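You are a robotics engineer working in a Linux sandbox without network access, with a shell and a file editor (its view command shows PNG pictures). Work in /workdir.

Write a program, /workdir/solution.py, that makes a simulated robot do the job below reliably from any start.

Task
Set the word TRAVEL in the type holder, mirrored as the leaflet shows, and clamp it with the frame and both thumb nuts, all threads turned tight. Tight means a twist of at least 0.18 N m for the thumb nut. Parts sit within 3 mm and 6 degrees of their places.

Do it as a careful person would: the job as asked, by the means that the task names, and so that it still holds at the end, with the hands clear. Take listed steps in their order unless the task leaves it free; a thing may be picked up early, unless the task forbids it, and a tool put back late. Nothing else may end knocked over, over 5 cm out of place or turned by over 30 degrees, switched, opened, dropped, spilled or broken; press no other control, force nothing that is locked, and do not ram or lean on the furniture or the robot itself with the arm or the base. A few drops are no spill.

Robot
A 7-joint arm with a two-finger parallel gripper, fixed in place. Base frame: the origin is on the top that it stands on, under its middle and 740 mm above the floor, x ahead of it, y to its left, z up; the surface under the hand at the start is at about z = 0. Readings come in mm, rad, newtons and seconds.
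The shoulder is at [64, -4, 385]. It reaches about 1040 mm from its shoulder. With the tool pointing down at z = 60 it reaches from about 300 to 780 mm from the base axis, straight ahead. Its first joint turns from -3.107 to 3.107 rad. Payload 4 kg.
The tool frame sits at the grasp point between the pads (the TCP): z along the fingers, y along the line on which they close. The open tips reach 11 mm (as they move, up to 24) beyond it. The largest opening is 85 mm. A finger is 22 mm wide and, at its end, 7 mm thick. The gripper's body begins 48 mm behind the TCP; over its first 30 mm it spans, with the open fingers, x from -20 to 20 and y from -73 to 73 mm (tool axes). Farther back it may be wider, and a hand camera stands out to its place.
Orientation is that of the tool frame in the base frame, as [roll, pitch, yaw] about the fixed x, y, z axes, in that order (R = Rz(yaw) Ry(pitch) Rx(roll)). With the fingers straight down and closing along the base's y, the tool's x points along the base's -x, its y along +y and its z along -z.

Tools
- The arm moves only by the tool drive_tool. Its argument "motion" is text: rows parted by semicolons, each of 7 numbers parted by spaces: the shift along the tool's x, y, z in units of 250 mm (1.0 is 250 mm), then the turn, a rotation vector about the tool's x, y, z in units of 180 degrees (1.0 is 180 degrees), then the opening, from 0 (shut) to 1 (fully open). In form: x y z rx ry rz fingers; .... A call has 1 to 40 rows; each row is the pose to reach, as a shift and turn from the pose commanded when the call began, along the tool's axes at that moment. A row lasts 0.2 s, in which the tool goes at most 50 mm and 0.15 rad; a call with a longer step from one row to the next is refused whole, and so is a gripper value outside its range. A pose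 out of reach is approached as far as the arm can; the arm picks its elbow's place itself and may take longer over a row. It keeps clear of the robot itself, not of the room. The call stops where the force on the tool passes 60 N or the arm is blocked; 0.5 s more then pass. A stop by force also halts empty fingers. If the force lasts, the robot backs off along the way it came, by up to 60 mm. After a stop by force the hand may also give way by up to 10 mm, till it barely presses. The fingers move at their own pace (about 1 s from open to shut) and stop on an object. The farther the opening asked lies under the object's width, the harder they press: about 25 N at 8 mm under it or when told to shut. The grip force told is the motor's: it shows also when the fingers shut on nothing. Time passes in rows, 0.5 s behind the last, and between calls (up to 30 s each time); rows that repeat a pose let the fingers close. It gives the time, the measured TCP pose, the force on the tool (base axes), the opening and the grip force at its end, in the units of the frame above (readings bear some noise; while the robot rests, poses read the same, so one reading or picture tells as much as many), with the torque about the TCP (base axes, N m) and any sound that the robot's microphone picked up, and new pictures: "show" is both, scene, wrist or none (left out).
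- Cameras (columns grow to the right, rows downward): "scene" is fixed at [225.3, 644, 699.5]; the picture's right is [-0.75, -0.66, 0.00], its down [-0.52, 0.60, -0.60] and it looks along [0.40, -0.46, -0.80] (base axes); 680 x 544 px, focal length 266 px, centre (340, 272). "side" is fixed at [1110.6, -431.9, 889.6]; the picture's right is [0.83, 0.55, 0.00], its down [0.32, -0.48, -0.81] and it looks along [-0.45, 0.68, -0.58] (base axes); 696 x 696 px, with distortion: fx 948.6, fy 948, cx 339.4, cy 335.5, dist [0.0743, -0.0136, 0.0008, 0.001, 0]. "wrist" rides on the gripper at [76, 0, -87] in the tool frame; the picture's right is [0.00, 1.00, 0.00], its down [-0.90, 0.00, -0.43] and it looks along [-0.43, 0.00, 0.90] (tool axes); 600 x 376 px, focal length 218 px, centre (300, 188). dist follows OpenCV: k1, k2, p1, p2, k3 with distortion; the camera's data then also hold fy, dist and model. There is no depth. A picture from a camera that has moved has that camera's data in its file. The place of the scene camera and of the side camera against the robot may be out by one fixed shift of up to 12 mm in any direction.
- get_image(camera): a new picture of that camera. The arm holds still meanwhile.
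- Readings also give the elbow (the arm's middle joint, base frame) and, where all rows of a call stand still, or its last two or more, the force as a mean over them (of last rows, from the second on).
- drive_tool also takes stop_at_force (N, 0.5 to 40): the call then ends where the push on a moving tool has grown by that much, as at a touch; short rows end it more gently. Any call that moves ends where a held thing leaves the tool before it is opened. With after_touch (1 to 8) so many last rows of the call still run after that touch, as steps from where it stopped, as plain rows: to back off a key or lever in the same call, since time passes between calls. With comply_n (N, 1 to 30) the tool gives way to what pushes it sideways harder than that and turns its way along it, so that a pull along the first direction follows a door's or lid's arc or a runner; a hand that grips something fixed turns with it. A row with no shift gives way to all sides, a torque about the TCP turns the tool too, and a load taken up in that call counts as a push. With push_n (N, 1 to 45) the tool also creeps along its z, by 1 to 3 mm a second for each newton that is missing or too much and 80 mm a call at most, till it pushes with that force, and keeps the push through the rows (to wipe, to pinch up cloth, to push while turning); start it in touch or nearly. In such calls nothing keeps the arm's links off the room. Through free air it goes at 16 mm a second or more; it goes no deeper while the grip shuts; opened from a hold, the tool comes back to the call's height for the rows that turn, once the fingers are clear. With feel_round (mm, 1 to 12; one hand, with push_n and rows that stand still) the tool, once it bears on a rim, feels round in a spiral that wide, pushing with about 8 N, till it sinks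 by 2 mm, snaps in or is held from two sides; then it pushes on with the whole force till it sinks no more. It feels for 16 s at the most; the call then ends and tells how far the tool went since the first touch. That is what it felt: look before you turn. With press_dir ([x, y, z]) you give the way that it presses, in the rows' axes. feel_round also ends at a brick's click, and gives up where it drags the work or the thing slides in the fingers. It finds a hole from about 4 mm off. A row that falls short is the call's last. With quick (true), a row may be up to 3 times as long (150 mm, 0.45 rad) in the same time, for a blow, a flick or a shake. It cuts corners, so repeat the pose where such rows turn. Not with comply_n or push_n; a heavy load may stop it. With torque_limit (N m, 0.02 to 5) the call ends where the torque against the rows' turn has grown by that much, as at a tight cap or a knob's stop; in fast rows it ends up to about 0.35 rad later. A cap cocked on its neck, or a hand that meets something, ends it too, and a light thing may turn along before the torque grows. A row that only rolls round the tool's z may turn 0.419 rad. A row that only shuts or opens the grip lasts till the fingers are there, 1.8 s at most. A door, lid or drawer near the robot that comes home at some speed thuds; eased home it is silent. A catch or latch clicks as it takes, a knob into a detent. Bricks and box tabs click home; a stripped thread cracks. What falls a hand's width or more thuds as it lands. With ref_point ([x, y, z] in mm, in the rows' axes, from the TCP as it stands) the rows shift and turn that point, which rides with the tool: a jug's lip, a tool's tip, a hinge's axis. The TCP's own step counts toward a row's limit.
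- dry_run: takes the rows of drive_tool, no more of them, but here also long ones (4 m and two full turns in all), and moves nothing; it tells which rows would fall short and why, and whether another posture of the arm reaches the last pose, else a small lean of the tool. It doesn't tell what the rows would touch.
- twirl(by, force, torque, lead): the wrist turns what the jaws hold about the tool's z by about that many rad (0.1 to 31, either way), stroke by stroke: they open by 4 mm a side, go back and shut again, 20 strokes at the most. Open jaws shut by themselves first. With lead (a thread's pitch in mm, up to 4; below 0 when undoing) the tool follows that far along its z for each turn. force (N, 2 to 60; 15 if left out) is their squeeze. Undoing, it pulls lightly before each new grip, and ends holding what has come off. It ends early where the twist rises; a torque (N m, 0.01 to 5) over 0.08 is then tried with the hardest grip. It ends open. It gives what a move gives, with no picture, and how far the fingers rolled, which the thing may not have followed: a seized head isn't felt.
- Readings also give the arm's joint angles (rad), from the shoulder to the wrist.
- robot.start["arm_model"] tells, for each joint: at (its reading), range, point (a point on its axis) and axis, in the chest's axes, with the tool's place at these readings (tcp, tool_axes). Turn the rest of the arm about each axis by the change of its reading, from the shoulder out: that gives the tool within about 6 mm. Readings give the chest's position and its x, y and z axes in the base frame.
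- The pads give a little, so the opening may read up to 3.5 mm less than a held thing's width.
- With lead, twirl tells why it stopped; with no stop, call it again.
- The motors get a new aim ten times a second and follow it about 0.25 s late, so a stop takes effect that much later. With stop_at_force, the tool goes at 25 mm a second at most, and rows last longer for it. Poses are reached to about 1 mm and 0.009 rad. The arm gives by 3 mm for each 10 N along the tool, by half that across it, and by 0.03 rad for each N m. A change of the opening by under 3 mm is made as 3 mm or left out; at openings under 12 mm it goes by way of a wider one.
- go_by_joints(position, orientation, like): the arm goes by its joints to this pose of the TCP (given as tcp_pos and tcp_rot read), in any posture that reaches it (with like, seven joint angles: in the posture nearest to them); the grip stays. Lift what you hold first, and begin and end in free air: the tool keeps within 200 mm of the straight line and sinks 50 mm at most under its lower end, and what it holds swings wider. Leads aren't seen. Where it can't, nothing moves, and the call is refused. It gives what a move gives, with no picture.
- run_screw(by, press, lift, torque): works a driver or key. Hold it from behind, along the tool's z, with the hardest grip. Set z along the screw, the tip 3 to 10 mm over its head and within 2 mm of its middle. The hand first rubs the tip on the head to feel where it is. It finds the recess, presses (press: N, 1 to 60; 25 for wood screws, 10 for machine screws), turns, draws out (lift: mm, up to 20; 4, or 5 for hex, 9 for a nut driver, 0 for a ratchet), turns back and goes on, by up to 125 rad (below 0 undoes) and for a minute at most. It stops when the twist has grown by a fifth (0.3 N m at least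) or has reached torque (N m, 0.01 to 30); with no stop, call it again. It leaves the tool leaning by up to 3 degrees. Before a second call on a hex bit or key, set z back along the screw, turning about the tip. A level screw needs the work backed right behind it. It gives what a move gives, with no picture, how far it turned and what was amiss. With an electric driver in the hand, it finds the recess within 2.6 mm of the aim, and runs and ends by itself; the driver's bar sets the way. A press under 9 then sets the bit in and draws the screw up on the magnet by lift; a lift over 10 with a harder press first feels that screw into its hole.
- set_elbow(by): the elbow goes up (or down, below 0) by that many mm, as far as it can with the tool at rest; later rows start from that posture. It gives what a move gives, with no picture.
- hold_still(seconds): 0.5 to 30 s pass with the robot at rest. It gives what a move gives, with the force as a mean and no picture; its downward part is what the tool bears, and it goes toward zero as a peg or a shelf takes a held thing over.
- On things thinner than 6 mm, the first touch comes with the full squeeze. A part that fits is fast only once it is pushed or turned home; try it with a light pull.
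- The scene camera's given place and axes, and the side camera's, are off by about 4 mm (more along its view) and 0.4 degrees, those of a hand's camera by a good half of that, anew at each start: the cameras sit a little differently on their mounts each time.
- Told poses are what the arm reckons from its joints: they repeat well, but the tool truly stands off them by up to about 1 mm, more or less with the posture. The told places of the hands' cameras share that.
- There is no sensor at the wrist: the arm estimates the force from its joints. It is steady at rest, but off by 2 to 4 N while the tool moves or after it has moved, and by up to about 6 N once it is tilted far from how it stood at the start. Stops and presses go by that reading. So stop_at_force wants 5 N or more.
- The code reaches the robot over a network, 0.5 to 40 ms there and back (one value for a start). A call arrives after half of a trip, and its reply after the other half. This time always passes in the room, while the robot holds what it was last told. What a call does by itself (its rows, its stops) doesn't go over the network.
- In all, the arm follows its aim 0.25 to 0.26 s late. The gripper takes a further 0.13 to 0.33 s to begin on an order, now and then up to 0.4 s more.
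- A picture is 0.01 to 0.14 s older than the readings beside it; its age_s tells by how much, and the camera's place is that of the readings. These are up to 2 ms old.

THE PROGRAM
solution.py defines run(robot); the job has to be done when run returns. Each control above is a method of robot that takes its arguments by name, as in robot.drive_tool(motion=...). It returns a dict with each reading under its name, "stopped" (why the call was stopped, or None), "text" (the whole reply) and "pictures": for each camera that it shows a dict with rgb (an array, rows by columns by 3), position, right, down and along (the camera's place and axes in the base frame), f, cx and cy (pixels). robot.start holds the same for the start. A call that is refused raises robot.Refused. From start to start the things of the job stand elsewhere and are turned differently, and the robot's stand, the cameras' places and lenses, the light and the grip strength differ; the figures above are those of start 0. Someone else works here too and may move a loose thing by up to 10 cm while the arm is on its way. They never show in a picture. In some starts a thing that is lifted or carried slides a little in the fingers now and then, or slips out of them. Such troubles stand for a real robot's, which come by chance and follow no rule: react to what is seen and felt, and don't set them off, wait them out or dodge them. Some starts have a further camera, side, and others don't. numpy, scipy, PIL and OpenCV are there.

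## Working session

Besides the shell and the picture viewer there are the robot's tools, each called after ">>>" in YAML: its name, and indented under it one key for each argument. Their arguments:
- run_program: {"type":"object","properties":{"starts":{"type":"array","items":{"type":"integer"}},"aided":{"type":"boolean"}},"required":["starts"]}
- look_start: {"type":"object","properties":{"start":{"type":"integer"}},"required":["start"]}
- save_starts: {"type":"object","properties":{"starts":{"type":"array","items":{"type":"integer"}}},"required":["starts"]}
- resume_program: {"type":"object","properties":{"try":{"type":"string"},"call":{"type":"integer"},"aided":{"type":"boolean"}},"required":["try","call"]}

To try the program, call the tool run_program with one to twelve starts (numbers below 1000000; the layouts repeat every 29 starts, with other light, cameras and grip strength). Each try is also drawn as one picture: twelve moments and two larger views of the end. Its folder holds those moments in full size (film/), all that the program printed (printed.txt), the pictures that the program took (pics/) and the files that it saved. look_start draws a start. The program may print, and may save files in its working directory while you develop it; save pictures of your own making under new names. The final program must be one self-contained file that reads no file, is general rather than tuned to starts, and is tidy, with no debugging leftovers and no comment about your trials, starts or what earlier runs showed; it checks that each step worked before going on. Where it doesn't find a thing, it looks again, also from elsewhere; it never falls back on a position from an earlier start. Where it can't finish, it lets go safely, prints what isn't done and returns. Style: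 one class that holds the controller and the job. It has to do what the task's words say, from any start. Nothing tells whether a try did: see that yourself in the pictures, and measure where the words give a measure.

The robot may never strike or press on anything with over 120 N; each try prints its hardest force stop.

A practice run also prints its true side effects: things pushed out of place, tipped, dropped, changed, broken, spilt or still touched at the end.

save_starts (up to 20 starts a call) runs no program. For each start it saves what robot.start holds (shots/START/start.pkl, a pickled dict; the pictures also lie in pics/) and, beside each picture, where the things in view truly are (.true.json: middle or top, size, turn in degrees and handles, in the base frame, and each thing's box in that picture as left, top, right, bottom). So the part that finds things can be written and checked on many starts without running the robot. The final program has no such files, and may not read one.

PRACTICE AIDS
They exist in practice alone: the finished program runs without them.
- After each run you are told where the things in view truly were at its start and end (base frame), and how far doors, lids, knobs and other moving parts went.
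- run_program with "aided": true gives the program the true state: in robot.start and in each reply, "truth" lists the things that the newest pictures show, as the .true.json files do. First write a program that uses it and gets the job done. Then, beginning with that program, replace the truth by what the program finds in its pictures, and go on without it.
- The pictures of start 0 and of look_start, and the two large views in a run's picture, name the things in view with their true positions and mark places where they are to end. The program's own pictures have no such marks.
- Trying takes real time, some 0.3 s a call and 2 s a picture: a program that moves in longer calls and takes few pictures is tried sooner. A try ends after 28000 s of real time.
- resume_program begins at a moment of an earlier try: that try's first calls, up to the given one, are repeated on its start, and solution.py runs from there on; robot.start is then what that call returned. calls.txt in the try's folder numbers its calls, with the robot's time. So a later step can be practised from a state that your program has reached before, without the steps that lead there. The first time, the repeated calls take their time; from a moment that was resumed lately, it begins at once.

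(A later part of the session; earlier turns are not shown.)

```bash
cd /workdir && cat dev/p4_parts.py dev/p5_leaflet.py
```

```text
# ---------------------------------------------------------------- the loose parts

WORD = "TRAVEL"
SORT_HEIGHT, NUT_HEIGHT, FRAME_HEIGHT = 23.0, 14.0, 26.0

# Centre lines of the mirrored letters as seen from above, as x + iy. F and K are the spare sorts.
GLYPHS = {
    "T": [[-6 + 5.8j, 6 + 5.8j], [5.8j, -7j]],
    "R": [[4.8 - 7j, 4.8 + 5.8j, -1.5 + 5.8j, -4.4 + 4.3j, -4.4 + 1.5j, -1.5, 4.8], [-0.2, -5.4 - 6.7j]],
    "A": [[-5.25 - 6.9j, 5.8j, 5.25 - 6.9j], [-3.2 - 2.4j, 3.2 - 2.4j]],
    "V": [[-5.25 + 6.9j, -5.8j, 5.25 + 6.9j]],
    "E": [[-5.5 + 5.8j, 4.3 + 5.8j, 4.3 - 5.8j, -5.5 - 5.8j], [4.3, -3.7]],
    "L": [[4.3 + 7j, 4.3 - 5.8j, -5.5 - 5.8j]],
    "F": [[-5.5 + 5.8j, 4.3 + 5.8j, 4.3 - 7j], [4.3, -3.7]],
    "K": [[4.8 + 7j, 4.8 - 7j], [4.8 - 0.7j, -5.6 + 6.5j], [1 + 1.7j, -5.4 - 6.7j]],
}
FACE = grid(spread(-6.8, 6.8, 0.5), spread(-7.3, 7.3, 0.5), [SORT_HEIGHT])
DISC = np.array([point for point in grid(range(-8, 9), range(-8, 9), [0]) if np.linalg.norm(point) < 8.2])


def box_edges(*boxes, step=2.5):
    rows = []
    for corners in boxes:
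        for axis, (i, j) in product(range(3), product((0, 1), repeat=2)):
            a = np.roll([corners[0, axis], corners[i, axis - 2], corners[j, axis - 1]], axis)
            line = outline([a, a + np.eye(3)[axis] * (corners[1] - corners[0])], step=step)
            rows.append(line[:len(line) // 2])
    return np.vstack(rows)


SORT_BOXES = [box(8, 10, (0, 16)), box(7.4, 8.2, (14, 20.5)), box(7.1, 7.6, (20, 21.8))]
SORT = SimpleNamespace(edges=box_edges(*SORT_BOXES[:2], step=2), boxes=SORT_BOXES, dark=[False, False, True])
NUT = SimpleNamespace(edges=outline(circle(12.95, NUT_HEIGHT, 32), circle(3.0, NUT_HEIGHT, 20)), dark=[False] * 4,
                      boxes=[box(x, y, (0, NUT_HEIGHT)) for x, y in ((12.7, 4), (10.8, 8), (8, 10.8), (4, 12.7))])
FRAME_BOXES = ([box(59.5, span, (22, 26)) for span in ((-18, -8.7), (8.7, 18))]
               + [box(sorted((side * a, side * b)), 18, z) for side in (-1, 1)
                  for a, b, z in ((50, 59.5, (22, 26)), (55, 59.5, (0, 26)), (55, 110, (0, 5)))])
FRAME = SimpleNamespace(
    edges=outline(rectangle(59.5, 18, 26), rectangle(50, 8.7, 26),
                  *[rectangle(span, 18, z) for span in ((-110, -56), (56, 110)) for z in (0, 5)],
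                  *[circle(3.7, 5, 12, x) for x in (-STUD_X, STUD_X)]),
    boxes=FRAME_BOXES)
LUMP = SimpleNamespace(boxes=[box(x, y, (0, 29)) for x, y in ((15, 7), (11, 11), (7, 15))])
SORT.cloud, NUT.cloud, FRAME.cloud, LUMP.cloud = (skin(shape.boxes, 4) for shape in (SORT, NUT, FRAME, LUMP))


def shape_of(kind):
    """Kinds are a letter, "sort" (letter unread), "nut", "frame", "spot" (not looked at yet) and "other"."""
    return {"nut": NUT, "frame": FRAME, "spot": LUMP, "other": LUMP}.get(kind, SORT)


def centre_of(part):
    return apply(part.pose, shape_of(part.kind).cloud.mean(0))


def seat_x(index):
    """Where along the slot the word's letter belongs: the first at the +X end, as the type prints mirrored."""
    return 16.1 * (2.5 - index)


def upright(part):
    return part.pose[2, 2] > 0.9


def ink(letter, points):
    """How much of the letter's raised stroke lies at these points of a sort's face."""
    points, cover = points[..., 0] + 1j * points[..., 1], 0.0
    for stroke in GLYPHS[letter]:
        for a, b in zip(stroke, stroke[1:]):
            local = (points - a) * abs(b - a) / (b - a)
            depth = np.minimum(1.2 - abs(local.imag), np.minimum(local.real, abs(b - a) - local.real))
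            cover = cover + np.clip(0.5 + depth, 0, 1)
    return np.minimum(cover, 1)


def normalised(values):
    values = values - values.mean(-1, keepdims=True)
    return values / (np.linalg.norm(values, axis=-1, keepdims=True) + 1e-6)


def shine(view, points):
    return sample(view.rgb, project(view, points))[..., :2].sum(-1)


@lru_cache(maxsize=None)
def turned_glyphs():
    return normalised(np.array([ink(letter, placed(grid([0], [0], -np.arange(0, 360, 10)), DISC)) for letter in GLYPHS]))


def fit_glyph(views, pose, letter, free=(0, 1, 2, 5)):
    """Move a sort's pose till its letter lies on the pictures. Returns the pose and the correlation."""
    wanted = normalised(ink(letter, FACE))

    def misfit(there):
        return np.concatenate([normalised(shine(view, apply(there, FACE))) - wanted for view in views])

    ways = np.eye(6)[list(free)] * [0.3, 0.3, 0.5, 2, 2, 2]
    for _ in range(8):
        face = pose @ shift(z=SORT_HEIGHT)
        down = shift(z=-SORT_HEIGHT)
        slopes = np.stack([misfit(face @ nudge(way) @ down) - misfit(face @ nudge(-way) @ down) for way in ways], 1) / 2
        steps = np.linalg.solve(slopes.T @ slopes + 1e-5 * np.eye(len(ways)), -slopes.T @ misfit(pose))
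        pose = face @ nudge(steps.clip(-3, 3) @ ways) @ down
    return pose, 1 - 0.5 * np.sum(misfit(pose) ** 2) / len(views)


def read_sort(views, spot, levels):
    """The upright sort near the spot that fits best, as letter, pose and correlation."""
    places = grid(spot[0] + np.arange(-11, 12), spot[1] + np.arange(-11, 12), levels)
    patches = sum(normalised(shine(view, places[:, None] + DISC + [0, 0, SORT_HEIGHT])) for view in views)
    scores = patches @ turned_glyphs().transpose(0, 2, 1)
    fits = []
    for index in np.argsort(-scores.max((1, 2)))[:4]:
        place, yaw = np.unravel_index(scores[index].argmax(), scores[index].shape)
        letter = list(GLYPHS)[index]
        fits.append((letter, *fit_glyph(views, level(*places[place], 10 * yaw), letter)))
    return max(fits, key=lambda fit: fit[2])


def brassiness(colour, wood):
    """From 0 to 1: yellower than the table, or a pale glint."""
    red, yellow, bright = np.moveaxis(colour - wood, -1, 0)
    glint = np.minimum((bright - 0.3) / 0.1, (-red - 0.06) / 0.03) * (yellow > -0.15)
    return np.clip(np.maximum((yellow - 0.14) / 0.14, glint), 0, 1)


def outline_fit(views, pose, shape, spot, wood):
    """How well the shape's brass and dark parts cover those in the pictures around the spot (1 at best)."""
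    cost, area = 0.0, 0
    for view in views:
        points = grid(spread(-26, 26, 0.8), spread(-26, 26, 0.8), [0]) + spot
        colour = sample(view.colour, project(view, points))
        brass = brassiness(colour, wood)
        dark = np.clip((wood[2] - colour[:, 2] - 0.5) / 0.25, 0, 1) * (1 - brass)
        eye = apply(inverse(pose), view.camera[:3, 3])
        far = eye + 2 * (apply(inverse(pose), points) - eye)
        depth = np.array([ray_entry(eye, far, corners) for corners in shape.boxes])
        on = np.isfinite(depth.min(0))
        face = on & np.array(shape.dark)[depth.argmin(0)]
        near = np.isfinite(ray_entry(eye, far, np.array([np.min(shape.boxes, (0, 1)) - 5, np.max(shape.boxes, (0, 1)) + 5])))
        cost += np.where(face, 1 - dark - 0.7 * brass, np.where(on, 1 - brass + dark, near * (brass + 0.4 * dark))).sum()
        area += on.sum()
    return 1 - cost / max(area, 1)


def fit_fallen(views, spot, z, wood):
    """A sort on its side or face, or a nut on its rim, near the spot: as kind, pose and score."""
    rests = [("sort", SORT, shift(-10.5, 0, 8) @ turn(y=90), 3), ("sort", SORT, shift(0, 10.5, 10) @ turn(x=90), 4),
             ("sort", SORT, shift(z=SORT_HEIGHT) @ turn(x=180), 5), ("nut", NUT, shift(0, 7, 13) @ turn(x=90), 4)]
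    fits = []
    for (kind, shape, rest, axis), yaw in product(rests, range(0, 360, 20)):
        pose, _, share = fit_edges(views, level(*spot, z, yaw) @ rest, shape, (6, 4, 3, 2), (0, 1, 2, axis))
        if (pose @ inverse(rest))[2, 3] > -3:
            fits.append((kind, pose, outline_fit(views, pose, shape, [*spot, z + 10], wood) + 0.2 * share))
    return max(fits, key=lambda fit: fit[2], default=(None, None, 0.0))


def plain_wood(view, wood):
    """1 where the picture shows nothing but the table."""
    red, yellow, bright = np.moveaxis(cv2.GaussianBlur(view.colour, (0, 0), 1.0) - wood, -1, 0)
    slope = np.hypot(*np.gradient(bright))
    return ((abs(red) < 0.11) & (yellow > -0.08) & (yellow < 0.14) & (slope < 0.025)).astype(np.float32)


def map_table(views, images, points, leaflet):
    """The images' mean value at each of the points, over the views that show it; NaN where none does."""
    total, count = np.zeros(len(points)), np.zeros(len(points))
    for view, image in zip(views, images):
        eye = view.camera[:3, 3]
        seen = in_sight(view, points) & (np.linalg.norm(points[:, :2] - eye[:2], axis=1) < 1.3 * eye[2])
        seen[seen] = ~behind_leaflet(leaflet, eye, points[seen])
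        total += seen * sample(image, project(view, points))
        count += seen
    return total / np.where(count > 0, count, np.nan)


def frame_scores(view, poses):
    """How much each pose looks like the frame: dark rails and feet with a lighter window and surround."""
    dark = [probe(view, poses, grid(xs, ys, [z])) for xs, ys, z in (
        ([-104, -80], [-11, 11], 5), ([80, 104], [-11, 11], 5), ([-35, 0, 35], [-13.5], 26), ([-35, 0, 35], [13.5], 26))]
    light = [probe(view, poses, grid(xs, ys, [5])) for xs, ys in (
        ([-100, 100], [-28]), ([-100, 100], [28]), ([-120], [-8, 8]), ([120], [-8, 8]))]
    return np.nan_to_num(np.sort(light, 0)[1, :, 2] * 0.5 + np.min(light, 0)[:, 2] * 0.5 - np.max(dark, 0)[:, 2])


def find_frame(view, wood):
    """The best pose for the frame lying on the table in this view, and its score."""
    red, yellow, bright = np.moveaxis(view.colour - wood, -1, 0)
    spots = ground(view, np.argwhere((bright < -0.45) & (yellow < -0.08) & view.free)[:, ::-1] + 0.5, 26)[:, :2]
    spots = np.unique(np.rint(spots[np.linalg.norm(spots - view.camera[:2, 3], axis=1) < 400] / 7) * 7, axis=0)[:2500]
    if not len(spots):
        return None, 0.0
    yaws = np.arange(0, 360, 4.0)
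    back = placed(grid([0], [0], yaws), [(0, 13.5, 0)])[:, 0, :2]
    poses = np.column_stack([(spots[:, None] + back).reshape(-1, 2), np.tile(yaws, len(spots))])
    poses = poses[frame_scores(view, poses).argmax()] + grid(spread(-10, 10, 2), spread(-10, 10, 2), spread(-4, 4, 1))
    scores = frame_scores(view, poses)
    x, y, yaw = poses[scores >= scores.max() - 0.05].mean(0)
    return level(x, y, 0, yaw), scores.max()


# ---------------------------------------------------------------- the leaflet

# Its own axes start at the middle of its front edge: X along that edge, Y toward its back.
LEAFLET_HALF, LEAFLET_HEIGHT, LEAFLET_RIDGE, LEAFLET_DEPTH = 210.0, 265.0, 146.0, 193.0


def on_leaflet(xs, shares):
    """Points of the leaflet's face, by their place along it and their share of its height."""
    return grid(xs, shares) @ [[1, 0, 0], [0, LEAFLET_RIDGE, LEAFLET_HEIGHT]]


LEAFLET = SimpleNamespace(edges=outline(on_leaflet([-LEAFLET_HALF, LEAFLET_HALF], [0.005, 1])[[0, 1, 3, 2]], step=8),
                          boxes=[box(1, (50, 51), (0, 1))])
LEAFLET.cloud = np.vstack([
    outline(rectangle(LEAFLET_HALF + 5, (LEAFLET_RIDGE * share - 6, LEAFLET_DEPTH - 40 * share), LEAFLET_HEIGHT * share),
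            step=10)[:, :3] for share in spread(0, 1.02, 0.035)])


def leaflet_scores(view, poses):
    """For the front edge's halves and the two sides: how much whiter it is inside than outside."""
    pairs = [(on_leaflet(side * np.arange(20, 200, 25), [0.02]), grid(side * np.arange(20, 200, 25), [-9], [0]))
             for side in (-1, 1)]
    pairs += [(on_leaflet([side * 204], [0.03, 0.08, 0.14, 0.2]), on_leaflet([side * 219], [0.03, 0.08, 0.14, 0.2]))
              for side in (-1, 1)]
    return np.array([(probe(view, poses, outside) - probe(view, poses, inside)) @ [1, 1, -0.2] for inside, outside in pairs])


def find_leaflet(views, holder):
    """The best pose for the leaflet standing behind the holder's handle, and its score."""
    near = grid(spread(-240, 160, 10), spread(90, 290, 8), spread(-30, 30, 3))
    poses = np.column_stack([apply(holder, near * [1, 1, 0])[:, :2], near[:, 2] + heading(holder[:3, 0])])
    for _ in range(2):
        parts = np.array([leaflet_scores(view, poses) for view in views])
        scores = (np.nansum(parts, 0) / np.maximum(np.isfinite(parts).sum(0), 1)).clip(-0.1, 0.35).mean(0)
        best = poses[scores.argmax()]
        poses = best + grid(spread(-12, 12, 2), spread(-8, 8, 2), spread(-3, 3, 1))
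    return level(best[0], best[1], 0, best[2]), scores.max()


def behind_leaflet(leaflet, eye, points):
    """Which points lie under the leaflet or have it between them and the eye."""
    eye, points = apply(inverse(leaflet), eye), apply(inverse(leaflet), points)
    normals = np.array([[1, 0, 0], [-1, 0, 0], [0, -1, LEAFLET_RIDGE / LEAFLET_HEIGHT],
                        [0, 1, (LEAFLET_DEPTH - LEAFLET_RIDGE) / LEAFLET_HEIGHT]])
    slopes = (points - eye) @ normals.T + 1e-9
    cuts = (np.array([LEAFLET_HALF, LEAFLET_HALF, 0, LEAFLET_DEPTH]) + 6 - normals @ eye) / slopes
    return np.where(slopes < 0, cuts, 0).max(1) < np.where(slopes > 0, cuts, 1).min(1).clip(max=1)
```

```bash
cd /workdir && cat dev/p6_arm.py dev/hooks.py
```

```text
# ---------------------------------------------------------------- the arm and the hand

# A stance is the hand's x, y, z, yaw and lean. With yaw the camera's side of the hand points that way;
# with lean the hand is turned about the line on which it closes, so that the camera rises.
SHOULDER = np.array([60.0, 0.0, 385.0])
UPPER_ARM, FOREARM, WRIST_TO_TCP, WIDE_OPEN = 420.8, 314.4, 309.5, 85.0


def tool_pose(stance):
    return level(*stance[:4]) @ turn(x=180) @ turn(y=stance[4])


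def stance_of(pose):
    return np.array([*pose[:3, 3], heading(pose[:3, 1]) + 90, np.degrees(np.arctan2(pose[2, 0], -pose[2, 2]))])


def raised(stance, height):
    return stance + [0, 0, height, 0, 0]


def wrist_of(stance):
    """The wrist's centre, from the shoulder."""
    return apply(tool_pose(stance), [0, 0, -WRIST_TO_TCP]) - SHOULDER


def twist_of(stance):
    """The hand's yaw against the arm: 0 with the camera outward."""
    return wrap(stance[3] - heading(wrist_of(stance)))


def reachable(stance, margin=0.0):
    """Whether the arm takes this stance with its elbow up and its wrist within its limits."""
    wrist, tool = wrist_of(stance), tool_pose(stance)[:3, :3]
    span, out = np.linalg.norm(wrist), np.linalg.norm(wrist[:2])
    if not 250 + margin < span < 728 - margin or out < 170:
        return False
    slope = np.arctan2(wrist[2], out) + np.arccos((UPPER_ARM ** 2 + span ** 2 - FOREARM ** 2) / (2 * UPPER_ARM * span))
    forearm = (wrist - UPPER_ARM * np.array([*(wrist[:2] / out * np.cos(slope)), np.sin(slope)])) / FOREARM
    hinge, twist = np.cross(tool[:, 2], forearm), twist_of(stance)
    if np.linalg.norm(hinge) > 0.3:
        roll = heading([hinge @ tool[:, 1], hinge @ tool[:, 0]])
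        twist = max(abs(twist), abs(twist + wrap(2 * (-roll - twist)) / 2))
    return abs(twist) < 172 - 2 * margin and forearm @ tool[:, 2] > np.cos(np.radians(112 - margin))


@lru_cache(maxsize=None)
def hand_boxes(opening):
    """The hand in its own axes: tight around the finger ends, with room to spare around all else."""
    tip, pad = finger_tip(opening), opening / 2
    fingers = [box(11, sorted((side * pad, side * (pad + thickness))), (tip - far, tip - near))
               for side in (-1, 1) for thickness, near, far in ((7.5, 0, 18), (13, 18, 34))]
    return np.array(fingers + [
        box(20, pad + 32, (-60, tip - 34)), box(22, 66 + opening / 7, (-92, -30)), box(42, 49, (-152, -70)),
        box(52, 52, (-360, -150)), box((38, 106), 25, (-122, -77)), box((38, 105), 49, (-180, -130)),
        box((-75, -38), 23, (-129, -81))])


def lowest(stance, opening, held=None):
    """The height of the lowest point of the hand and what it holds."""
    tool = tool_pose(stance)
    low = (hand_boxes(opening) * tool[2, :3]).min(1).sum(1).min() + stance[2]
    return low if held is None else min(low, apply(tool @ held.grip, shape_of(held.kind).cloud)[:, 2].min())


def clearance(stance, opening, cloud, held=None):
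    """How far the hand and what it holds keep from the cloud of obstacles, counted up to 20 mm."""
    tool, gap = tool_pose(stance), 20.0
    bodies = [(tool, hand_boxes(opening))] + ([] if held is None else [(tool @ held.grip, shape_of(held.kind).boxes)])
    for pose, boxes in bodies:
        points = apply(inverse(pose), cloud)
        points = points[((points > np.min(boxes, (0, 1)) - gap) & (points < np.max(boxes, (0, 1)) + gap)).all(1)]
        gap = min(gap, box_distance(points, boxes).min()) if len(points) else gap
    return gap


def descent_clearance(stance, opening, cloud):
    return min(clearance(raised(stance, height), opening, cloud) for height in (0, 12, 24))


def between(a, b, step, angle):
    """Stances from a (left out) to b, no more than a step and an angle apart."""
    count = max(1, np.linalg.norm((b - a)[:3]) / step, np.linalg.norm((b - a)[3:]) / angle)
    return np.linspace(a, b, int(np.ceil(count)) + 1)[1:]


def plan_route(start, twist, goal, opening, cloud, held, floors):
    """Stances to pass on the way to the goal: up, across (by a detour if need be) and down. None if all is blocked."""
    goal = goal.copy()
    goal[3] = start[3] + twist_of(goal) - twist + wrap(heading(wrist_of(goal)) - heading(wrist_of(start)))

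    def free(a, b, floor):
        stances = between(a, b, 12, 6)
        return all(reachable(stance) and lowest(stance, opening, held) > floor - 8
                   and clearance(stance, opening, cloud, held) > 4 for stance in (*stances[2::5], *stances, a))

    detours = [None] + [(offset, share) for size in (60, 130, 220) for offset in ring(size, 0, 8) for share in (0.5, 0, 1)]
    heights = sorted(product(floors, repeat=2), key=sum)
    low, high = [pair for pair in heights if max(pair) < 100], [pair for pair in heights if max(pair) >= 100]
    for group in (low, high):
        for detour, pair in product(detours, group):
            a, b = (raised(end, max(0.0, floor - lowest(end, opening, held))) for end, floor in zip((start, goal), pair))
            way = [a, b]
            if detour is not None:
                way.insert(1, np.r_[(a + b)[:3] / 2 + detour[0], a[3:] + (b - a)[3:] * detour[1]])
            if all(free(p, q, min(pair)) for p, q in zip(way, way[1:])):
                return way + [goal]
    return None


def grip_faces(part):
    """For each way to take the part: the line to close on, the width, and points of the side that the pads meet."""
    if part.kind == "frame":
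        return [((0, 1, 0), 36, grid(x + spread(-9, 9, 2), [0], [22.5, 24, 25.5])) for x in (0, -25, 25, -45, 45)]
    if part.kind == "nut":
        return [(axis, 26, grid([0], [0], spread(1, 13, 0.5))) for axis in ring(1, 0, 24)[:12]]
    return [((0, 1, 0), 20, grid(spread(-7.5, 7.5, 1), [0], spread(0.5, 15.5, 1))),
            ((1, 0, 0), 16, grid([0], spread(-9.5, 9.5, 1), spread(0.5, 15.5, 1)))]


def quarter_turns(part, closing):
    """The turns about the closing line that bring the part nearest to standing upright."""
    if upright(part):
        return [0]
    ups = {angle: (turn(*(closing * angle)) @ part.pose)[2, 2] for angle in (-90, 90)}
    return [angle for angle, up in ups.items() if up > max(ups.values()) - 0.5]


def carrying_grips(part):
    """Ways to pick the part up in order to set it down elsewhere, a fallen part with a quarter turn.

    Each is a cost, the stance, the part's width and the turn about the closing line; the cheapest come first.
    """
    grips = []
    body = apply(part.pose, shape_of(part.kind).cloud)
    for (axis, width, side), flip in product(grip_faces(part), (-90, 90)):
        if abs(part.pose[2, :3] @ axis) > 0.3:
            continue
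        yaw, side = heading(part.pose[:3, :3] @ axis) + flip, apply(part.pose, side)
        off_centre = np.linalg.norm((side.mean(0) - body.mean(0))[:2])
        closing = tool_pose([0, 0, 0, yaw, 0])[:3, 1]
        for angle, lean in product(quarter_turns(part, closing), range(-45, 56, 5)):
            if not -45 <= lean + angle <= 55 or (part.kind == "frame" and not -25 <= lean <= 40):
                continue
            axes = tool_pose([0, 0, 0, yaw, lean])[:3, :3]
            offsets = grid(range(-8, 9), [0], range(-4, 13))
            tips = side.mean(0) + offsets @ axes.T
            corners = tips[:, None] + np.array([[-11], [11]]) * axes[:, 0]
            room = np.min([(corners @ up).min(1) - (body @ up).min()
                           for up in (np.eye(3)[2], turn(*(closing * angle))[2, :3])], 0)
            local = (side - tips[:, None]) @ axes
            cover = np.clip(np.minimum(11 - abs(local[..., 0]), -local[..., 2]) / 3, 0, 1).mean(1)
            costs = 2 / np.minimum(cover + 1e-3, 0.7) + 0.5 * np.maximum(6 - room, 0) + 0.1 * abs(offsets[:, 0])
            costs += 0.03 * (abs(lean) + abs(lean + angle)) + 0.1 * off_centre - 0.02 * room
            for best in {np.where(room > least, costs, np.inf).argmin() for least in (1.5, 13)}:
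                if room[best] > 1.5 and cover[best] > 0.08:
                    stance = np.r_[tips[best] - finger_tip(width) * axes[:, 2], yaw, lean]
                    grips.append((costs[best], stance, width, angle))
    return sorted(grips, key=lambda grip: grip[0])


def setting_grips(part):
    """Ways to take an upright part from straight above, fit for putting it in its place: cost, stance and width."""
    if part.kind == "frame":
        ways = [(cost, x, 19, yaw, 36) for cost, x in ((0, 0), (2, -15), (2, 15)) for yaw in (0, 180)]
    elif part.kind == "nut":
        ways = [(cost, 0, z, yaw, 26) for cost, z in ((0, 3.5), (4, 7)) for yaw in range(0, 360, 15)]
    else:
        ways = [(aside + high, x, z, yaw, 20) for aside, x in ((0, -4.5), (2, 0), (4, 4.5))
                for high, z in ((0, 8), (2, 10.5), (6, 13.2)) for yaw in (0, 180)]
    return [(cost, stance_of(part.pose @ level(x, 0, z + finger_tip(width), yaw) @ turn(x=180)), width)
            for cost, x, z, yaw, width in ways]


# ================= dev hooks (not part of the final program)
import pickle, time, traceback, functools
np.set_printoptions(suppress=True, linewidth=200, precision=2)
LOG = open("log.txt", "w"); HELD = []; STATE = dict(n=0, pics=0, truth={})
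def log(*a):
    print(*a, file=LOG, flush=True)
def brief(x, self=None):
    if isinstance(x, SimpleNamespace) and hasattr(x, "kind"):
        p = x.pose if self is None or self.holder is None else inverse(self.holder) @ x.pose
        return f"<{x.kind} {p[:3,3].round(1).tolist()} {heading(p[:3,0]):.1f}{'' if upright(x) else ' fallen'}>"
    if isinstance(x, SimpleNamespace): return "<view>"
    if isinstance(x, (list, tuple)): return "[" + ", ".join(brief(y, self) for y in x) + "]"
    if isinstance(x, np.ndarray): return str(np.round(x, 1).tolist()) if x.size < 7 else f"<{x.shape}>"
    if isinstance(x, (float, np.floating)): return f"{x:.2f}"
    return str(x)
DEPTH = [0]
def trace(name, after=None):
    f = getattr(Typesetter, name)
    @functools.wraps(f)
    def g(self, *a, **k):
        pre = "  " * DEPTH[0]; log(f"{pre}{name} {brief(a, self)} t={self.reply['t']:.0f} call={STATE['n']} pic={STATE['pics']}"); DEPTH[0] += 1
        try:
            r = f(self, *a, **k)
        except Exception as e:
            log(f"{pre}!! {name}: {e}"); raise
        finally:
            DEPTH[0] -= 1
        if r is not None or after: log(f"{pre}-> {brief(r, self)} {after(self) if after else ''}")
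        return r
    setattr(Typesetter, name, g)
def here(s):
    T = inverse(s.holder) @ s.tool
    return f"tcp(H) {T[:3,3].round(1).tolist()} F(H) {(np.array(s.reply['wrist_force']) @ s.holder[:3,:3]).round(1).tolist()} w {s.reply['gripper_width']} {(s.reply['stopped'] or '')[:40]}"
def held(s):
    g = s.held.grip; t = STATE['truth']; out = f"grip {g[:3,3].round(2).tolist()} pitch {np.degrees(np.arcsin(g[0,2])):.1f}"
    c = apply(s.tool @ g, [0, 0, {'nut': 7, 'frame': 13}.get(s.held.kind, 11.5)])
    for x in t:
        if np.linalg.norm(np.array(x['centre']) - c) < 9: out += f" truth-est(tool) {((np.array(x['centre']) - c) @ s.tool[:3,:3]).round(1).tolist()} tilt {x['tilt']}"
    return out
for n in "locate_holder locate_leaflet examine examine_frame find pick shift_part carry fetch set_sort lay_frame start_nut tighten_nut recover recognise_fallen".split(): trace(n)
trace("calibrate", lambda s: f"{stance_of(s.holder)[:3].round(1)} {heading(s.holder[:3,0]):.2f} mount {s.mount} wood {s.wood}")
trace("survey", lambda s: " ".join(brief(p, s) + (f"{p.sure:.2f}" if p.kind == 'spot' else '') for p in s.loose))
trace("check_holder", lambda s: f"row {brief(s.row, s)} frame {brief(s.frame, s)} nuts {brief(list(s.nuts.values()), s)} tight {s.tight}")
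trace("feel", here); trace("release", here); trace("measure_held", held)
_pic = Typesetter.picture
def picture(self):
    v = _pic(self)
    if self.held: HELD.append(dict(pic=STATE['pics'], kind=self.held.kind, tool=v.tool, camera=v.camera, grip=self.held.grip.copy(), w=v.opening, truth=STATE['truth'])); pickle.dump(HELD, open("held.pkl", "wb"))
    return v
Typesetter.picture = picture
class Spy:
    def __init__(s, r): s.r = r; s.start = r.start
    def __getattr__(s, n):
        def f(**k):
            STATE['n'] += 1; r = getattr(s.r, n)(**k)
            if n == 'get_image':
                STATE['pics'] += 1; t = r.get('truth') or []; STATE['truth'] = t['things'] if isinstance(t, dict) else t
            if n == 'twirl': log('      twirl', r['tcp_pos'], r['gripper_width'], '|', r['stopped'], '|', [l for l in r['text'].split('\n') if ':' not in l[:16]])
            elif r.get('stopped') and 'as much as was asked' not in r['stopped']: log('      STOP', r['stopped'], r.get('gripper_width'))
            return r
        return f
def run(robot):
    t0 = time.process_time()
    job = Typesetter(Spy(robot))
    try:
        job.work()
    except Exception:
        log(traceback.format_exc()); print(traceback.format_exc()[-600:])
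    print(f"cpu {time.process_time() - t0:.0f} t {job.reply['t']:.0f} calls {STATE['n']} pics {STATE['pics']}")
```

```bash
cd /workdir && head -c 29000 dev/p7_job.py
```

```text
# ---------------------------------------------------------------- the job

NUT_TORQUE, NUT_PITCH = 0.35, 1.0
WORK_AREA = box((-480, 400), (-260, 300), (-99, 99))


class Typesetter:
    """The controller and the job. A step that goes wrong raises RuntimeError and is tried afresh."""

    def __init__(self, robot):
        self.robot = robot
        self.reply = robot.start
        self.aim = self.tool
        self.opening = min(self.reply["gripper_width"], WIDE_OPEN)
        self.mount = np.zeros(6)
        self.open_view = make_view(robot.start["pictures"]["wrist"], self.tool, WIDE_OPEN)
        self.holder = self.leaflet = self.wood = None
        self.loose = []
        self.held = None
        self.row = []
        self.frame = None
        self.nuts = {}
        self.tight = set()
        self.missed = []
        self.surveys = 0

    # ------------------------------------------------------------ moving

    @property
    def tool(self):
        pose = shift(*self.reply["tcp_pos"])
        pose[:3, :3] = Rotation.from_euler("xyz", self.reply["tcp_rot"]).as_matrix()
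        return pose

    @property
    def stance(self):
        return stance_of(self.aim)

    @property
    def twist(self):
        """The hand's yaw against the arm, counted on past half a turn as the wrist's joints tell."""
        joints = np.degrees(self.reply["joint angles"])
        wound = joints[6] + joints[4] * np.cos(np.radians(joints[5]))
        return wound + wrap(twist_of(self.stance) - wound)

    def drive(self, stances, **options):
        """One row for each stance. Returns whether a touch ended the call."""
        poses = [tool_pose(stance) for stance in stances]
        rows = [[*step[:3, 3] / 250, *Rotation.from_matrix(step[:3, :3]).as_rotvec() / np.pi, self.opening / WIDE_OPEN]
                for step in inverse(self.aim) @ poses]
        motion = "; ".join(" ".join(f"{value:.5f}" for value in row) for row in rows)
        self.reply = self.robot.drive_tool(motion=motion, **options)
        error = inverse(poses[-1]) @ self.tool
        error = np.r_[error[:3, 3], Rotation.from_matrix(error[:3, :3]).as_rotvec(degrees=True)]
        stopped = self.reply["stopped"]
        self.aim = poses[-1] @ nudge(error * (1.0 if stopped or np.linalg.norm(error) > 1.5 else 0.3))
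        if self.held and self.reply["gripper_width"] < self.held.width - 5:
            raise RuntimeError(f"the {self.held.kind} has left the fingers")
        if stopped and not options:
            raise RuntimeError(f"the arm was {stopped}")
        return bool(stopped)

    def move(self, goal):
        """Go straight to the stance through free air."""
        goal = np.array(goal, float)
        start = self.stance
        start[3] = goal[3] - self.turn_to(goal)
        stances = between(start, goal, *((15, 5) if self.held else (35, 7)))
        for first in range(0, len(stances), 22):
            rows = stances[first:first + 22]
            self.drive([*rows, rows[-1]])
        for limit in (1.2, 1.2, 4.0):
            if np.linalg.norm(self.tool[:3, 3] - goal[:3]) < limit and abs(wrap(stance_of(self.tool) - goal)[3:]).max() < limit:
                return
            if limit < 4:
                self.drive([*between(self.stance + [0, 0, 0, goal[3] - self.stance[3] - wrap(goal[3] - self.stance[3]), 0], goal, 15, 5)[:22]] )
        raise RuntimeError("the arm fell short of its aim")

    def turn_to(self, goal):
        """The change of yaw that leads to the stance without winding the wrist up."""
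        return twist_of(goal) - self.twist + wrap(heading(wrist_of(goal)) - heading(wrist_of(self.stance)))

    def feel(self, way, force=6.0, step=1.5):
        """Creep along the way (x, y, z) till something is touched. Returns how much of the way is left."""
        start = self.stance
        goal = start + [*way, 0, 0]
        stances = between(start, goal, step, 5)
        for first in range(0, len(stances), 38):
            rows = stances[first:first + 38]
            if self.drive([*rows, rows[-1]], stop_at_force=force):
                break
        return (goal[:3] - self.tool[:3, 3]) @ way / np.linalg.norm(way)

    def fingers(self, opening):
        if abs(opening - self.opening) > 0.5:
            self.opening = opening
            self.drive([self.stance] * 3)
        return self.reply["gripper_width"]

    def obstacles(self, without=None):
        fixed = [(pose, shape) for pose, shape in ((self.holder, HOLDER), (self.leaflet, LEAFLET)) if pose is not None]
        parts = [*self.loose, *self.row, *self.nuts.values(), self.frame]
        things = fixed + [(part.pose, shape_of(part.kind)) for part in parts if part is not None and part is not without]
        return np.vstack([np.zeros((0, 3))] + [apply(pose, shape.cloud) for pose, shape in things])

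    def route(self, goal):
        floors = (330,) if self.leaflet is None else (38, 62, 130, 300)
        opening = self.held.width if self.held else self.opening
        return plan_route(self.stance, self.twist, np.array(goal, float), opening, self.obstacles(), self.held, floors)

    def travel(self, goal, route=None):
        """Go to the stance, over and around the things on the table."""
        route = route or self.route(goal)
        if route is None:
            raise RuntimeError("there is no free way for the hand")
        for stance in route:
            if np.linalg.norm(wrap(stance - self.stance)[3:]) + np.linalg.norm(stance[:3] - self.stance[:3]) > 0.3:
                self.move(stance)

    # ------------------------------------------------------------ looking

    def picture(self):
        view = make_view(self.robot.get_image(camera="wrist")["pictures"]["wrist"], self.tool, self.reply["gripper_width"])
        view.camera = view.told @ nudge(self.mount)
        return view

    def view_from(self, eyes, points):
        """Take a picture that shows the points, from the cheapest of the eyes (cost, place) that can be reached."""
        seat = inverse(self.open_view.tool) @ self.open_view.told
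        cloud, here = self.obstacles(), self.stance
        turns = grid(here[3] + np.arange(-180, 180, 15), [here[4], 0, -10, 10, -20, 20, 30, 40])
        turn_costs = 0.02 * abs(turns[:, 0] - here[3]) + 0.15 * abs(turns[:, 1]) + 0.05 * abs(turns[:, 1] - here[4])
        costs = np.array([cost for cost, _ in eyes])[:, None] + turn_costs
        blocked = 0
        for index in np.argsort(costs, axis=None):
            eye, (yaw, lean) = eyes[index // len(turns)][1], turns[index % len(turns)]
            stance = np.r_[eye - apply(tool_pose([0, 0, 0, yaw, lean]), seat[:3, 3]), yaw, lean]
            pixels = project(self.open_view, points, tool_pose(stance) @ seat)
            if (sample(self.open_view.free.astype(np.float32), pixels).min() < 0.99 or abs(twist_of(stance)) > 150
                    or not reachable(stance, 6) or lowest(stance, WIDE_OPEN) < 50
                    or clearance(stance, WIDE_OPEN, cloud) < 15
                    or self.leaflet is not None and behind_leaflet(self.leaflet, eye, points.mean(0)[None])[0]):
                continue
            route = self.route(stance)
            if route:
                self.travel(stance, route)
                self.fingers(WIDE_OPEN)
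                return self.picture()
            blocked += 1
            if blocked > 3:
                break
        return None

    def view_near(self, eye, points, leeway=(0, 45, 90, 150)):
        """A picture of the points from the eye, or from as near to it as can be."""
        eyes = [(0.08 * size + 0.12 * rise, eye + offset + [0, 0, rise])
                for size in leeway for offset in ring(size, 0, 8 if size else 1) for rise in (0, 40, 100)]
        return self.view_from(eyes, points)

    def stereo(self, points, height):
        """Two pictures of the points: from that high above them, and from a little aside."""
        middle = points.mean(0)
        first = self.view_near(middle + [0, 0, height], points)
        if first is not None:
            eye = first.camera[:3, 3]
            eyes = [(0.03 * np.linalg.norm((eye + offset - middle)[:2]) + 0.1 * rise, eye + offset + [0, 0, rise])
                    for offset in ring(0.4 * height, 0, 12) for rise in (0, 40)]
            second = self.view_from(eyes, points)
            if second is not None:
                return [first, second]
        raise RuntimeError("the camera can't get a look at a part")

    def locate_holder(self):
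        """Sweep the table from above till the holder shows."""
        self.move(raised(self.stance, max(0.0, 360 - self.stance[2])))
        self.fingers(WIDE_OPEN)
        here = heading(wrist_of(self.stance))
        for out, bearing in product((500, 380), sorted(range(-80, 81, 40), key=lambda bearing: abs(bearing - here))):
            self.travel([*(SHOULDER + apply(turn(z=bearing), [out, 0, 0]))[:2], 360, bearing, 12])
            pose, score = find_holder(self.picture())
            if score > 0.65:
                self.holder = pose
                return
        raise RuntimeError("the type holder is nowhere to be seen")

    def overlook(self, x, ys, height, width=150, aside=0.0):
        """A picture from above of a stretch of the table, given in the holder's axes."""
        points = apply(self.holder, grid([x - width, x + width], ys, [0]))
        return self.view_near(apply(self.holder, [x + aside, np.mean(ys), height]), points)

    def locate_leaflet(self):
        """The leaflet is the one tall thing near the holder: the hand stays high till it is found."""
        views = []
        for x in (0, -220, 120, -100):
            views += filter(None, [self.overlook(x, [-20, 190], 450, 45, 0)])
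            pose, score = find_leaflet(views, self.holder) if len(views) > 1 else (None, 0.0)
            if score > 0.2:
                self.leaflet = fit_edges(views, pose, LEAFLET, (4, 3, 2))[0]
                return views
        raise RuntimeError("the leaflet is nowhere to be seen")

    def calibrate(self, high_views):
        """Measure the holder and the camera's seat on the hand together, from all sides."""
        self.holder = max((find_holder(view) for view in high_views), key=lambda found: found[1])[0]
        views = []
        for x, twist, z in ((-90, -120, 115), (90, -45, 115), (-40, 0, 200), (-90, 45, 115), (60, 120, 115)):
            middle = apply(self.holder, [x, 0, z])
            yaw = heading(middle - SHOULDER) + twist
            stance = np.r_[middle - apply(turn(z=yaw), [20, 0, 0]), yaw, 0]
            if reachable(stance, 4) and clearance(stance, WIDE_OPEN, self.obstacles()) > 15:
                self.travel(stance)
                views.append(self.picture())
        for start in [self.holder] + [find_holder(view)[0] for view in views[2:3]]:
            for view in views:
                view.camera = view.told
            holder, mount, share = fit_edges(views, start, HOLDER, (12, 8, 4, 2, 2, 2), mount=np.zeros(6))
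            if len(views) >= 3 and share > 0.45:
                break
        else:
            raise RuntimeError("the holder's edges don't fit")
        self.holder, self.mount = holder, mount
        for view in high_views:
            view.camera = view.told @ nudge(mount)
        self.leaflet = fit_edges(high_views, self.leaflet, LEAFLET, (4, 3, 2))[0]
        table = apply(holder, grid(spread(-350, 200, 10), spread(-150, 100, 10), [0]))
        self.wood = np.median(np.vstack([sample(view.colour, project(view, table[in_sight(view, table)]))
                                         for view in views + high_views]), 0)

    def surface(self, points):
        """The height of the table or the holder, with what is set in it, at these points."""
        local = apply(inverse(self.holder), points)[:, :2]
        boxes = HOLDER.boxes + ([corners + [0, 0, BAR_TOP] for corners in FRAME.boxes] if self.frame else [])
        return np.max([high[2] * ((local >= low[:2]) & (local <= high[:2])).all(1) for low, high in boxes], 0)

    def spots_in(self, views, middle, size):
        """Small brass things in a square of the table, as places, each with how sure it is."""
        side = spread(-size, size, 3.0)
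        points = grid(side, side, [0]) + [middle[0], middle[1], 0]
        brass = map_table(views, [brassiness(view.colour, self.wood) for view in views],
                          points + np.outer(self.surface(points) + 12, [0, 0, 1]), self.leaflet)
        plain = map_table(views, [plain_wood(view, self.wood) for view in views], points, self.leaflet)
        brass, plain = (np.nan_to_num(values).reshape(len(side), -1) for values in (brass, plain))
        blob = cv2.GaussianBlur(brass, (0, 0), 2) - cv2.GaussianBlur(brass, (0, 0), 7)
        sure = blob * (0.1 + cv2.GaussianBlur(plain, (0, 0), 9))
        peaks = np.flatnonzero((blob == cv2.dilate(blob, np.ones((11, 11)))) & (blob > 0.2))
        peaks = peaks[box_distance(apply(inverse(self.holder), points[peaks]), [WORK_AREA]) < 0]
        spots = [SimpleNamespace(kind="spot", pose=shift(*points[index]), sure=sure.flat[index]) for index in peaks]
        fixed = self.row + list(self.nuts.values())
        return [spot for spot in spots if all(apart(spot.pose, part.pose) > 14 for part in fixed)]

    def survey(self):
        """Look over the whole work area, each time from other places, and note the brass things and the frame."""
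        aside = (0, 45, -45)[self.surveys % 3]
        self.surveys += 1
        stretches = [(x, [-190, 20], 290, 150) for x in (200, 20, -170, -360)] + [(-350, [0, 220], 330, 60), (-60, [-20, 140], 330, 150), (200, [-20, 140], 330, 100)]
        views = list(filter(None, [self.overlook(*stretch, aside) for stretch in stretches]))
        known = [part for part in self.loose if part.kind not in ("spot", "frame")]
        self.loose = []
        for spot in self.spots_in(views, apply(self.holder, [-40, 20, 0]), 520):
            same = [part for part in known if np.linalg.norm((centre_of(part) - spot.pose[:3, 3])[:2]) < 10]
            self.loose.append(same[0] if same and same[0].kind != "other" else spot)
        frame, score = max((find_frame(view, self.wood) for view in views), key=lambda found: found[1])
        if score > 0.5 and not self.frame:
            self.loose.append(SimpleNamespace(kind="frame", pose=frame))

    def levels_at(self, place):
        """The heights on which a thing near this place may rest."""
        levels = set(self.surface(place + ring(10, 0, 8)))
        return sorted(levels | ({BOARD_TOP} if 0 in levels else set()) | ({SLOT_FLOOR} if SLOT_TOP in levels else set()))

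    def recognise(self, views, place):
        """The upright sort or flat nut at this place, or None."""
        levels = self.levels_at(place)
        kind, pose, score = read_sort(views, place, levels)
        if score < 0.8:
            fits = [fit_edges(views, shift(*place[:2], z), NUT, (10, 6, 3, 2, 2), (0, 1, 2)) for z in levels]
            kind, (pose, _, share) = "nut", max(fits, key=lambda fit: fit[2])
            if share < 0.7:
                return None
        rest = min(levels, key=lambda z: abs(z - pose[2, 3]))
        if abs(rest - pose[2, 3]) < 2.8:
            pose[2, 3] = rest
            pose = fit_edges(views, pose, NUT, (2,), (0, 1))[0] if kind == "nut" else fit_glyph(views, pose, kind, (0, 1, 5))[0]
        return SimpleNamespace(kind=kind, pose=pose)

    def recognise_fallen(self, views, place):
        """Look at a thing from all sides, to tell how it lies if it is a sort or a nut."""
        levels = self.levels_at(place)
        rest = levels[-1] - 4
        if fit_fallen(views, place[:2], rest, self.wood)[2] < 0.5:
            return SimpleNamespace(kind="other", pose=shift(*place[:2], 0))
        middle = np.r_[place[:2], rest + 10]
        views = views + list(filter(None, [self.view_near(middle + offset, middle + ring(25, 0, 6), (0, 30))
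                                           for offset in ring(70, 145, 4)]))
        kind, pose, score = fit_fallen(views, place[:2], rest, self.wood)
        return SimpleNamespace(kind=kind, pose=pose) if score > 0.65 else SimpleNamespace(kind="other", pose=shift(*place[:2], 0))

    def examine(self, place):
        """Look closely at a place and renew what is known of the brass things there. Returns them, nearest first."""
        place = np.r_[place[:2], 0]
        top = self.surface(place + ring(25, 0, 8)).max() + SORT_HEIGHT
        views = self.stereo(place + ring(35, top - 10, 8), 145)
        spots = [spot for spot in self.spots_in(views, place, 90) if apart(spot.pose, shift(*place)) < 48]
        spots.sort(key=lambda spot: apart(spot.pose, shift(*place)))
        self.loose = [part for part in self.loose if part.kind == "frame" or (
            np.linalg.norm((centre_of(part) - place)[:2]) > 36
            and all(np.linalg.norm((centre_of(part) - spot.pose[:3, 3])[:2]) > 16 for spot in spots))] + spots
        for spot in spots:
            part = self.recognise(views, spot.pose[:3, 3])
            if part is None and apart(spot.pose, shift(*place)) < 20:
                part = self.recognise_fallen(views, spot.pose[:3, 3])
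            if part is not None:
                spot.kind, spot.pose = part.kind, part.pose
                self.loose = [other for other in self.loose if other is spot or spot.kind not in GLYPHS or other.kind != spot.kind]
        return [spot for spot in spots if any(spot is part for part in self.loose)]

    def examine_frame(self, frame):
        """Measure the frame afresh near where it was seen last. Returns whether it is still there."""
        views = self.stereo(apply(frame.pose, grid([-118, 118], [-22, 22], [13])), 220)
        starts = [frame.pose] + [pose for pose, score in (find_frame(view, self.wood) for view in views) if score > 0.5]
        pose, _, share = max((fit_edges(views, start, FRAME, (10, 6, 4, 3, 2, 2), range(6)) for start in starts),
                             key=lambda fit: fit[2])
        if abs(pose[2, 3]) < 3.5 and pose[2, 2] > 0.999:
            pose = fit_edges(views, level(*pose[:2, 3], 0, heading(pose[:3, 0])), FRAME, (2, 2))[0]
        frame.pose = pose
        if share < 0.55:
            self.loose = [part for part in self.loose if part is not frame]
        return share >= 0.55

    def find(self, kind):
        """A loose part of this kind, freshly measured; for a letter it may be a fallen sort that has to be stood up first."""
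        surveys = 0
        for _ in range(60):
            wanted = [part for part in self.loose if part.kind == kind]
            spots = [part for part in self.loose if part.kind == "spot" and kind != "frame"]
            sure = [spot for spot in spots if spot.sure > 0.15]
            fallen = [part for part in self.loose if part.kind == "sort" and kind in WORD]
            if not (wanted or sure or fallen or (spots and surveys)):
                if surveys == 3:
                    break
                self.survey()
                surveys += 1
                continue
            part = min(wanted or sure or fallen or [max(spots, key=lambda spot: spot.sure)],
                       key=lambda part: apart(part.pose, self.tool))
            if kind == "frame":
                if self.examine_frame(part):
                    return part
                continue
            was, place = part.kind, centre_of(part)
            try:
                there = self.examine(place)
            except RuntimeError as trouble:
                print(f"Passing a thing over: {trouble}.")
                part.kind, there = "other", []
            for seen in there:
                if seen.kind == kind or seen.kind == was == "sort":
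                    return seen
        raise RuntimeError(f"no {kind} is to be found")

    def check_holder(self):
        """Look at the holder and note what is rightly set in it."""
        views = self.stereo(apply(self.holder, grid([-115, 115] if self.frame else [-60, 60], [-20, 20], [45])), 150 if self.frame else 130)
        if self.frame:
            seat = self.holder @ shift(z=BAR_TOP)
            pose, _, share = fit_edges(views, seat, FRAME, (4, 3, 2, 2), range(6))
            off = abs(apply(inverse(seat) @ pose, [[-STUD_X, 0, 0], [STUD_X, 0, 0]]) - [[-STUD_X, 0, 0], [STUD_X, 0, 0]]).max()
            self.frame.pose = pose
            if (share < 0.4 or off > 2.5) and not self.nuts:
                self.loose.append(self.frame)
                self.frame = None
        self.row = []
        for index, letter in enumerate(WORD):
            seat = self.holder @ shift(seat_x(index), 0, SLOT_FLOOR)
            pose, score = max((fit_glyph(views, seat @ shift(x), letter) for x in (0, -2, -4.5)), key=lambda fit: fit[1])
            x, y, z = (inverse(seat) @ pose)[:3, 3]
            if score < 0.8 or not -7 < x < 2.5 or abs(y) > 2 or abs(z) > 2.5 or abs(heading((inverse(seat) @ pose)[:3, 0])) > 5:
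                break
            pose[2, 3] = SLOT_FLOOR
            self.row.append(SimpleNamespace(kind=letter, pose=fit_glyph(views, pose, letter, (0, 1, 5))[0]))
        for side in list(self.nuts):
            seat = self.holder @ shift(side * STUD_X, 0, NUT_SEAT)
            pose, _, share = fit_edges(views, seat, NUT, (8, 4, 3, 2, 2), (0, 1, 2))
            self.nuts[side].pose = pose
            if share < 0.5 or apart(pose, seat) > 2.5:
                del self.nuts[side]
            if side not in self.nuts or pose[2, 3] > NUT_SEAT + 2.8:
                self.tight.discard(side)
        on_holder = [spot for spot in self.spots_in(views, self.holder[:3, 3], 150)
                     if self.surface(spot.pose[None, :3, 3])[0] > 20]
        self.loose += [spot for spot in on_holder if all(np.linalg.norm((centre_of(part) - spot.pose[:3, 3])[:2]) > 14 for part in self.loose)]

    # ------------------------------------------------------------ picking up and setting down

    def opening_for(self, stance, width, cloud):
        """The opening with which the hand gets down to this stance best, and a cost; None if it can't."""
        if not (reachable(stance, 2) and reachable(raised(stance, 35), 2) and lowest(stance, width + 10) > 0.5):
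            return None
        gap, opening = max((min(descent_clearance(stance, width + extra, cloud), 4) + extra / 8, width + extra) for extra in (6, 12))
        gap -= (opening - width) / 8
        again = sum(np.linalg.norm(stance[:3] - other[:3]) < 8 and abs(wrap(2 * (stance[3] - other[3]))) < 50 for other in self.missed)
        return None if gap < 1 else (opening, (4 - gap) + (width + 12 - opening) / 4 + 3 * again + abs(twist_of(stance)) / 100)

    def pick(self, part, stance, width, opening):
        """Take the part with the hand at this stance."""
        self.fingers(opening)
        self.travel(raised(stance, 32))
        left = self.feel([0, 0, stance[2] - self.stance[2]], force=8, step=3)
        if left > 2.5 or abs(self.fingers(0) - width) > 3:
            self.missed.append(stance)
            self.fingers(opening)
            raise RuntimeError(f"the fingers didn't get hold of the {part.kind}")
        self.loose = [other for other in self.loose if other is not part]
        self.held = part
        part.width, part.taken, part.grip = width, stance, inverse(self.tool) @ part.pose
        if upright(part):
            square = heading(part.grip[:3, 0]) if part.kind == "nut" else 90 * round(heading(part.grip[:3, 0]) / 90)
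            middle = apply(part.grip, [0, 0, 0])
            part.grip = shift(middle[0], 0, middle[2]) @ turn(y=-stance[4]) @ turn(z=square) @ turn(x=180)

    def release(self):
        part, self.held = self.held, None
        part.pose = self.tool @ part.grip
        self.fingers(part.width + 8)
        self.move(raised(self.stance, 30))
        return part

    def bare_places(self, part):
        """Places on the bare table within easy reach, those near the part first."""
        local = apply(inverse(self.holder), centre_of(part))
        for x in (np.clip(local[0] - 80, -350, 0), -350, -120, 60):
            views = list(filter(None, [self.overlook(x, [-190, 20], 300, 150, aside) for aside in (-50, 50)]))
            xs, ys = spread(-450, 330, 3), spread(-230, 130, 3)
            points = apply(self.holder, grid(xs, ys, [0]))
            plain = map_table(views, [plain_wood(view, self.wood) for view in views], points, self.leaflet)
            bare = np.pad((np.nan_to_num(plain) > 0.6).reshape(len(xs), -1), 1).astype(np.uint8)
            room = cv2.distanceTransform(bare, cv2.DIST_L2, 5)[1:-1, 1:-1].ravel() * 3
            yield points, room

    def shift_part(self, part):
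        """Set the part down, upright, where the hand can take it from straight above."""
        cloud, shape = self.obstacles(part), shape_of(part.kind)
        grips = []
        for cost, stance, width, angle in carrying_grips(part):
            access = self.opening_for(stance, width, cloud) if len(grips) < 40 else None
            if access:
                grips.append((cost + access[1], stance, width, access[0], angle))
        if not grips:
            raise RuntimeError(f"the hand can't get at the {part.kind}")
        grips.sort(key=lambda grip: grip[0])
        for points, room in self.bare_places(part):
            tree = cKDTree(points[:, :2])
            out = np.linalg.norm(points[:, :2] - SHOULDER[:2], axis=1)
            places = points[(room > 32) & (out > 380) & (out < 660)][::23]
            places = places[np.argsort(np.linalg.norm(places - centre_of(part), axis=1))][:120]
            for (_, stance, width, opening, angle), place in product(grips[:12], places):
                grip = inverse(tool_pose(stance)) @ part.pose
                for yaw in stance[3] + np.array(sorted(range(-180, 180, 15), key=abs)):
                    goal = np.array([0, 0, 0, yaw, stance[4] + angle], float)
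                    body = apply(tool_pose(goal) @ grip, shape.cloud)
                    goal[:3] = place - [*body.mean(0)[:2], body[:, 2].min()]
                    after = SimpleNamespace(kind=part.kind, pose=tool_pose(goal) @ grip)
                    if (reachable(goal, 10) and reachable(raised(goal, 40), 10)
                            and room[tree.query((body[::7] + goal[:3])[:, :2])[1]].min() > 14
                            and clearance(goal, opening, cloud, SimpleNamespace(kind=part.kind, grip=grip)) > 15
                            and (part.kind not in WORD or abs(twist_of(setting_grips(after)[0][1])) < 140)):
                        return self.carry(part, stance, width, opening, goal)
        raise RuntimeError(f"there is no bare place for the {part.kind}")

    def carry(self, part, stance, width, opening, goal):
        self.pick(part, stance, width, opening)
        self.travel(raised(goal, 34))
        if self.feel([0, 0, -35]) > 8:
            self.move(raised(goal, 40))
            self.travel(raised(stance, 34))
            self.feel([0, 0, -35])
        self.loose.append(self.release())
        if part.kind == "sort":
            part.kind, part.sure = "spot", 1.0
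            part.pose = shift(*centre_of(SimpleNamespace(kind="sort", pose=part.pose))[:2], 0)

    def fetch(self, kind, seat):
        """Take a part of this kind so that the hand can put it on the seat. Returns the stance for that."""
        for _ in range(8):
            part = self.find(kind)
            cloud, plans = self.obstacles(part), []
            for cost, stance, width in setting_grips(part) if part.kind == kind and upright(part) else ():
                there = stance_of(seat @ inverse(part.pose) @ tool_pose(stance))
                access = self.opening_for(stance, width, cloud) if kind == "nut" or reachable(there, 4) else None
                if access:
                    plans.append((cost + access[1] + (0 if kind == "nut" else abs(twist_of(there)) / 80), stance, width, access[0]))
            if plans:
                return self.pick(part, *min(plans, key=lambda plan: plan[0])[1:])
            self.shift_part(part)
        raise RuntimeError(f"the {kind} can't be taken from above")

    def measure_held(self, first=False):
        """See where the part sits between the fingers."""
        part, view = self.held, self.picture()
        view.free[3:-60, 3:-3] = True
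        pose = view.tool @ part.grip
        self.held_views = getattr(self, "held_views", []) + [view]
        if part.kind in WORD:
            fits = [fit_glyph([view], pose @ shift(z=-z), part.kind, (0, 1)) for z in (0, 2, 4)]
            flat, score = max(fits, key=lambda fit: fit[1])
            top = SORT_HEIGHT
        else:
            flat, _, score = fit_edges([view], pose, shape_of(part.kind), (8, 4, 3, 2, 2), (0, 1))
            top = NUT_HEIGHT if part.kind == "nut" else FRAME_HEIGHT
        if part.kind == "frame":
            flat, _, score = fit_edges([view], flat, FRAME, (6, 4, 3, 2, 2), (0, 1, 2, 4))
            seen = inverse(view.tool) @ flat
            if not first:
     
```

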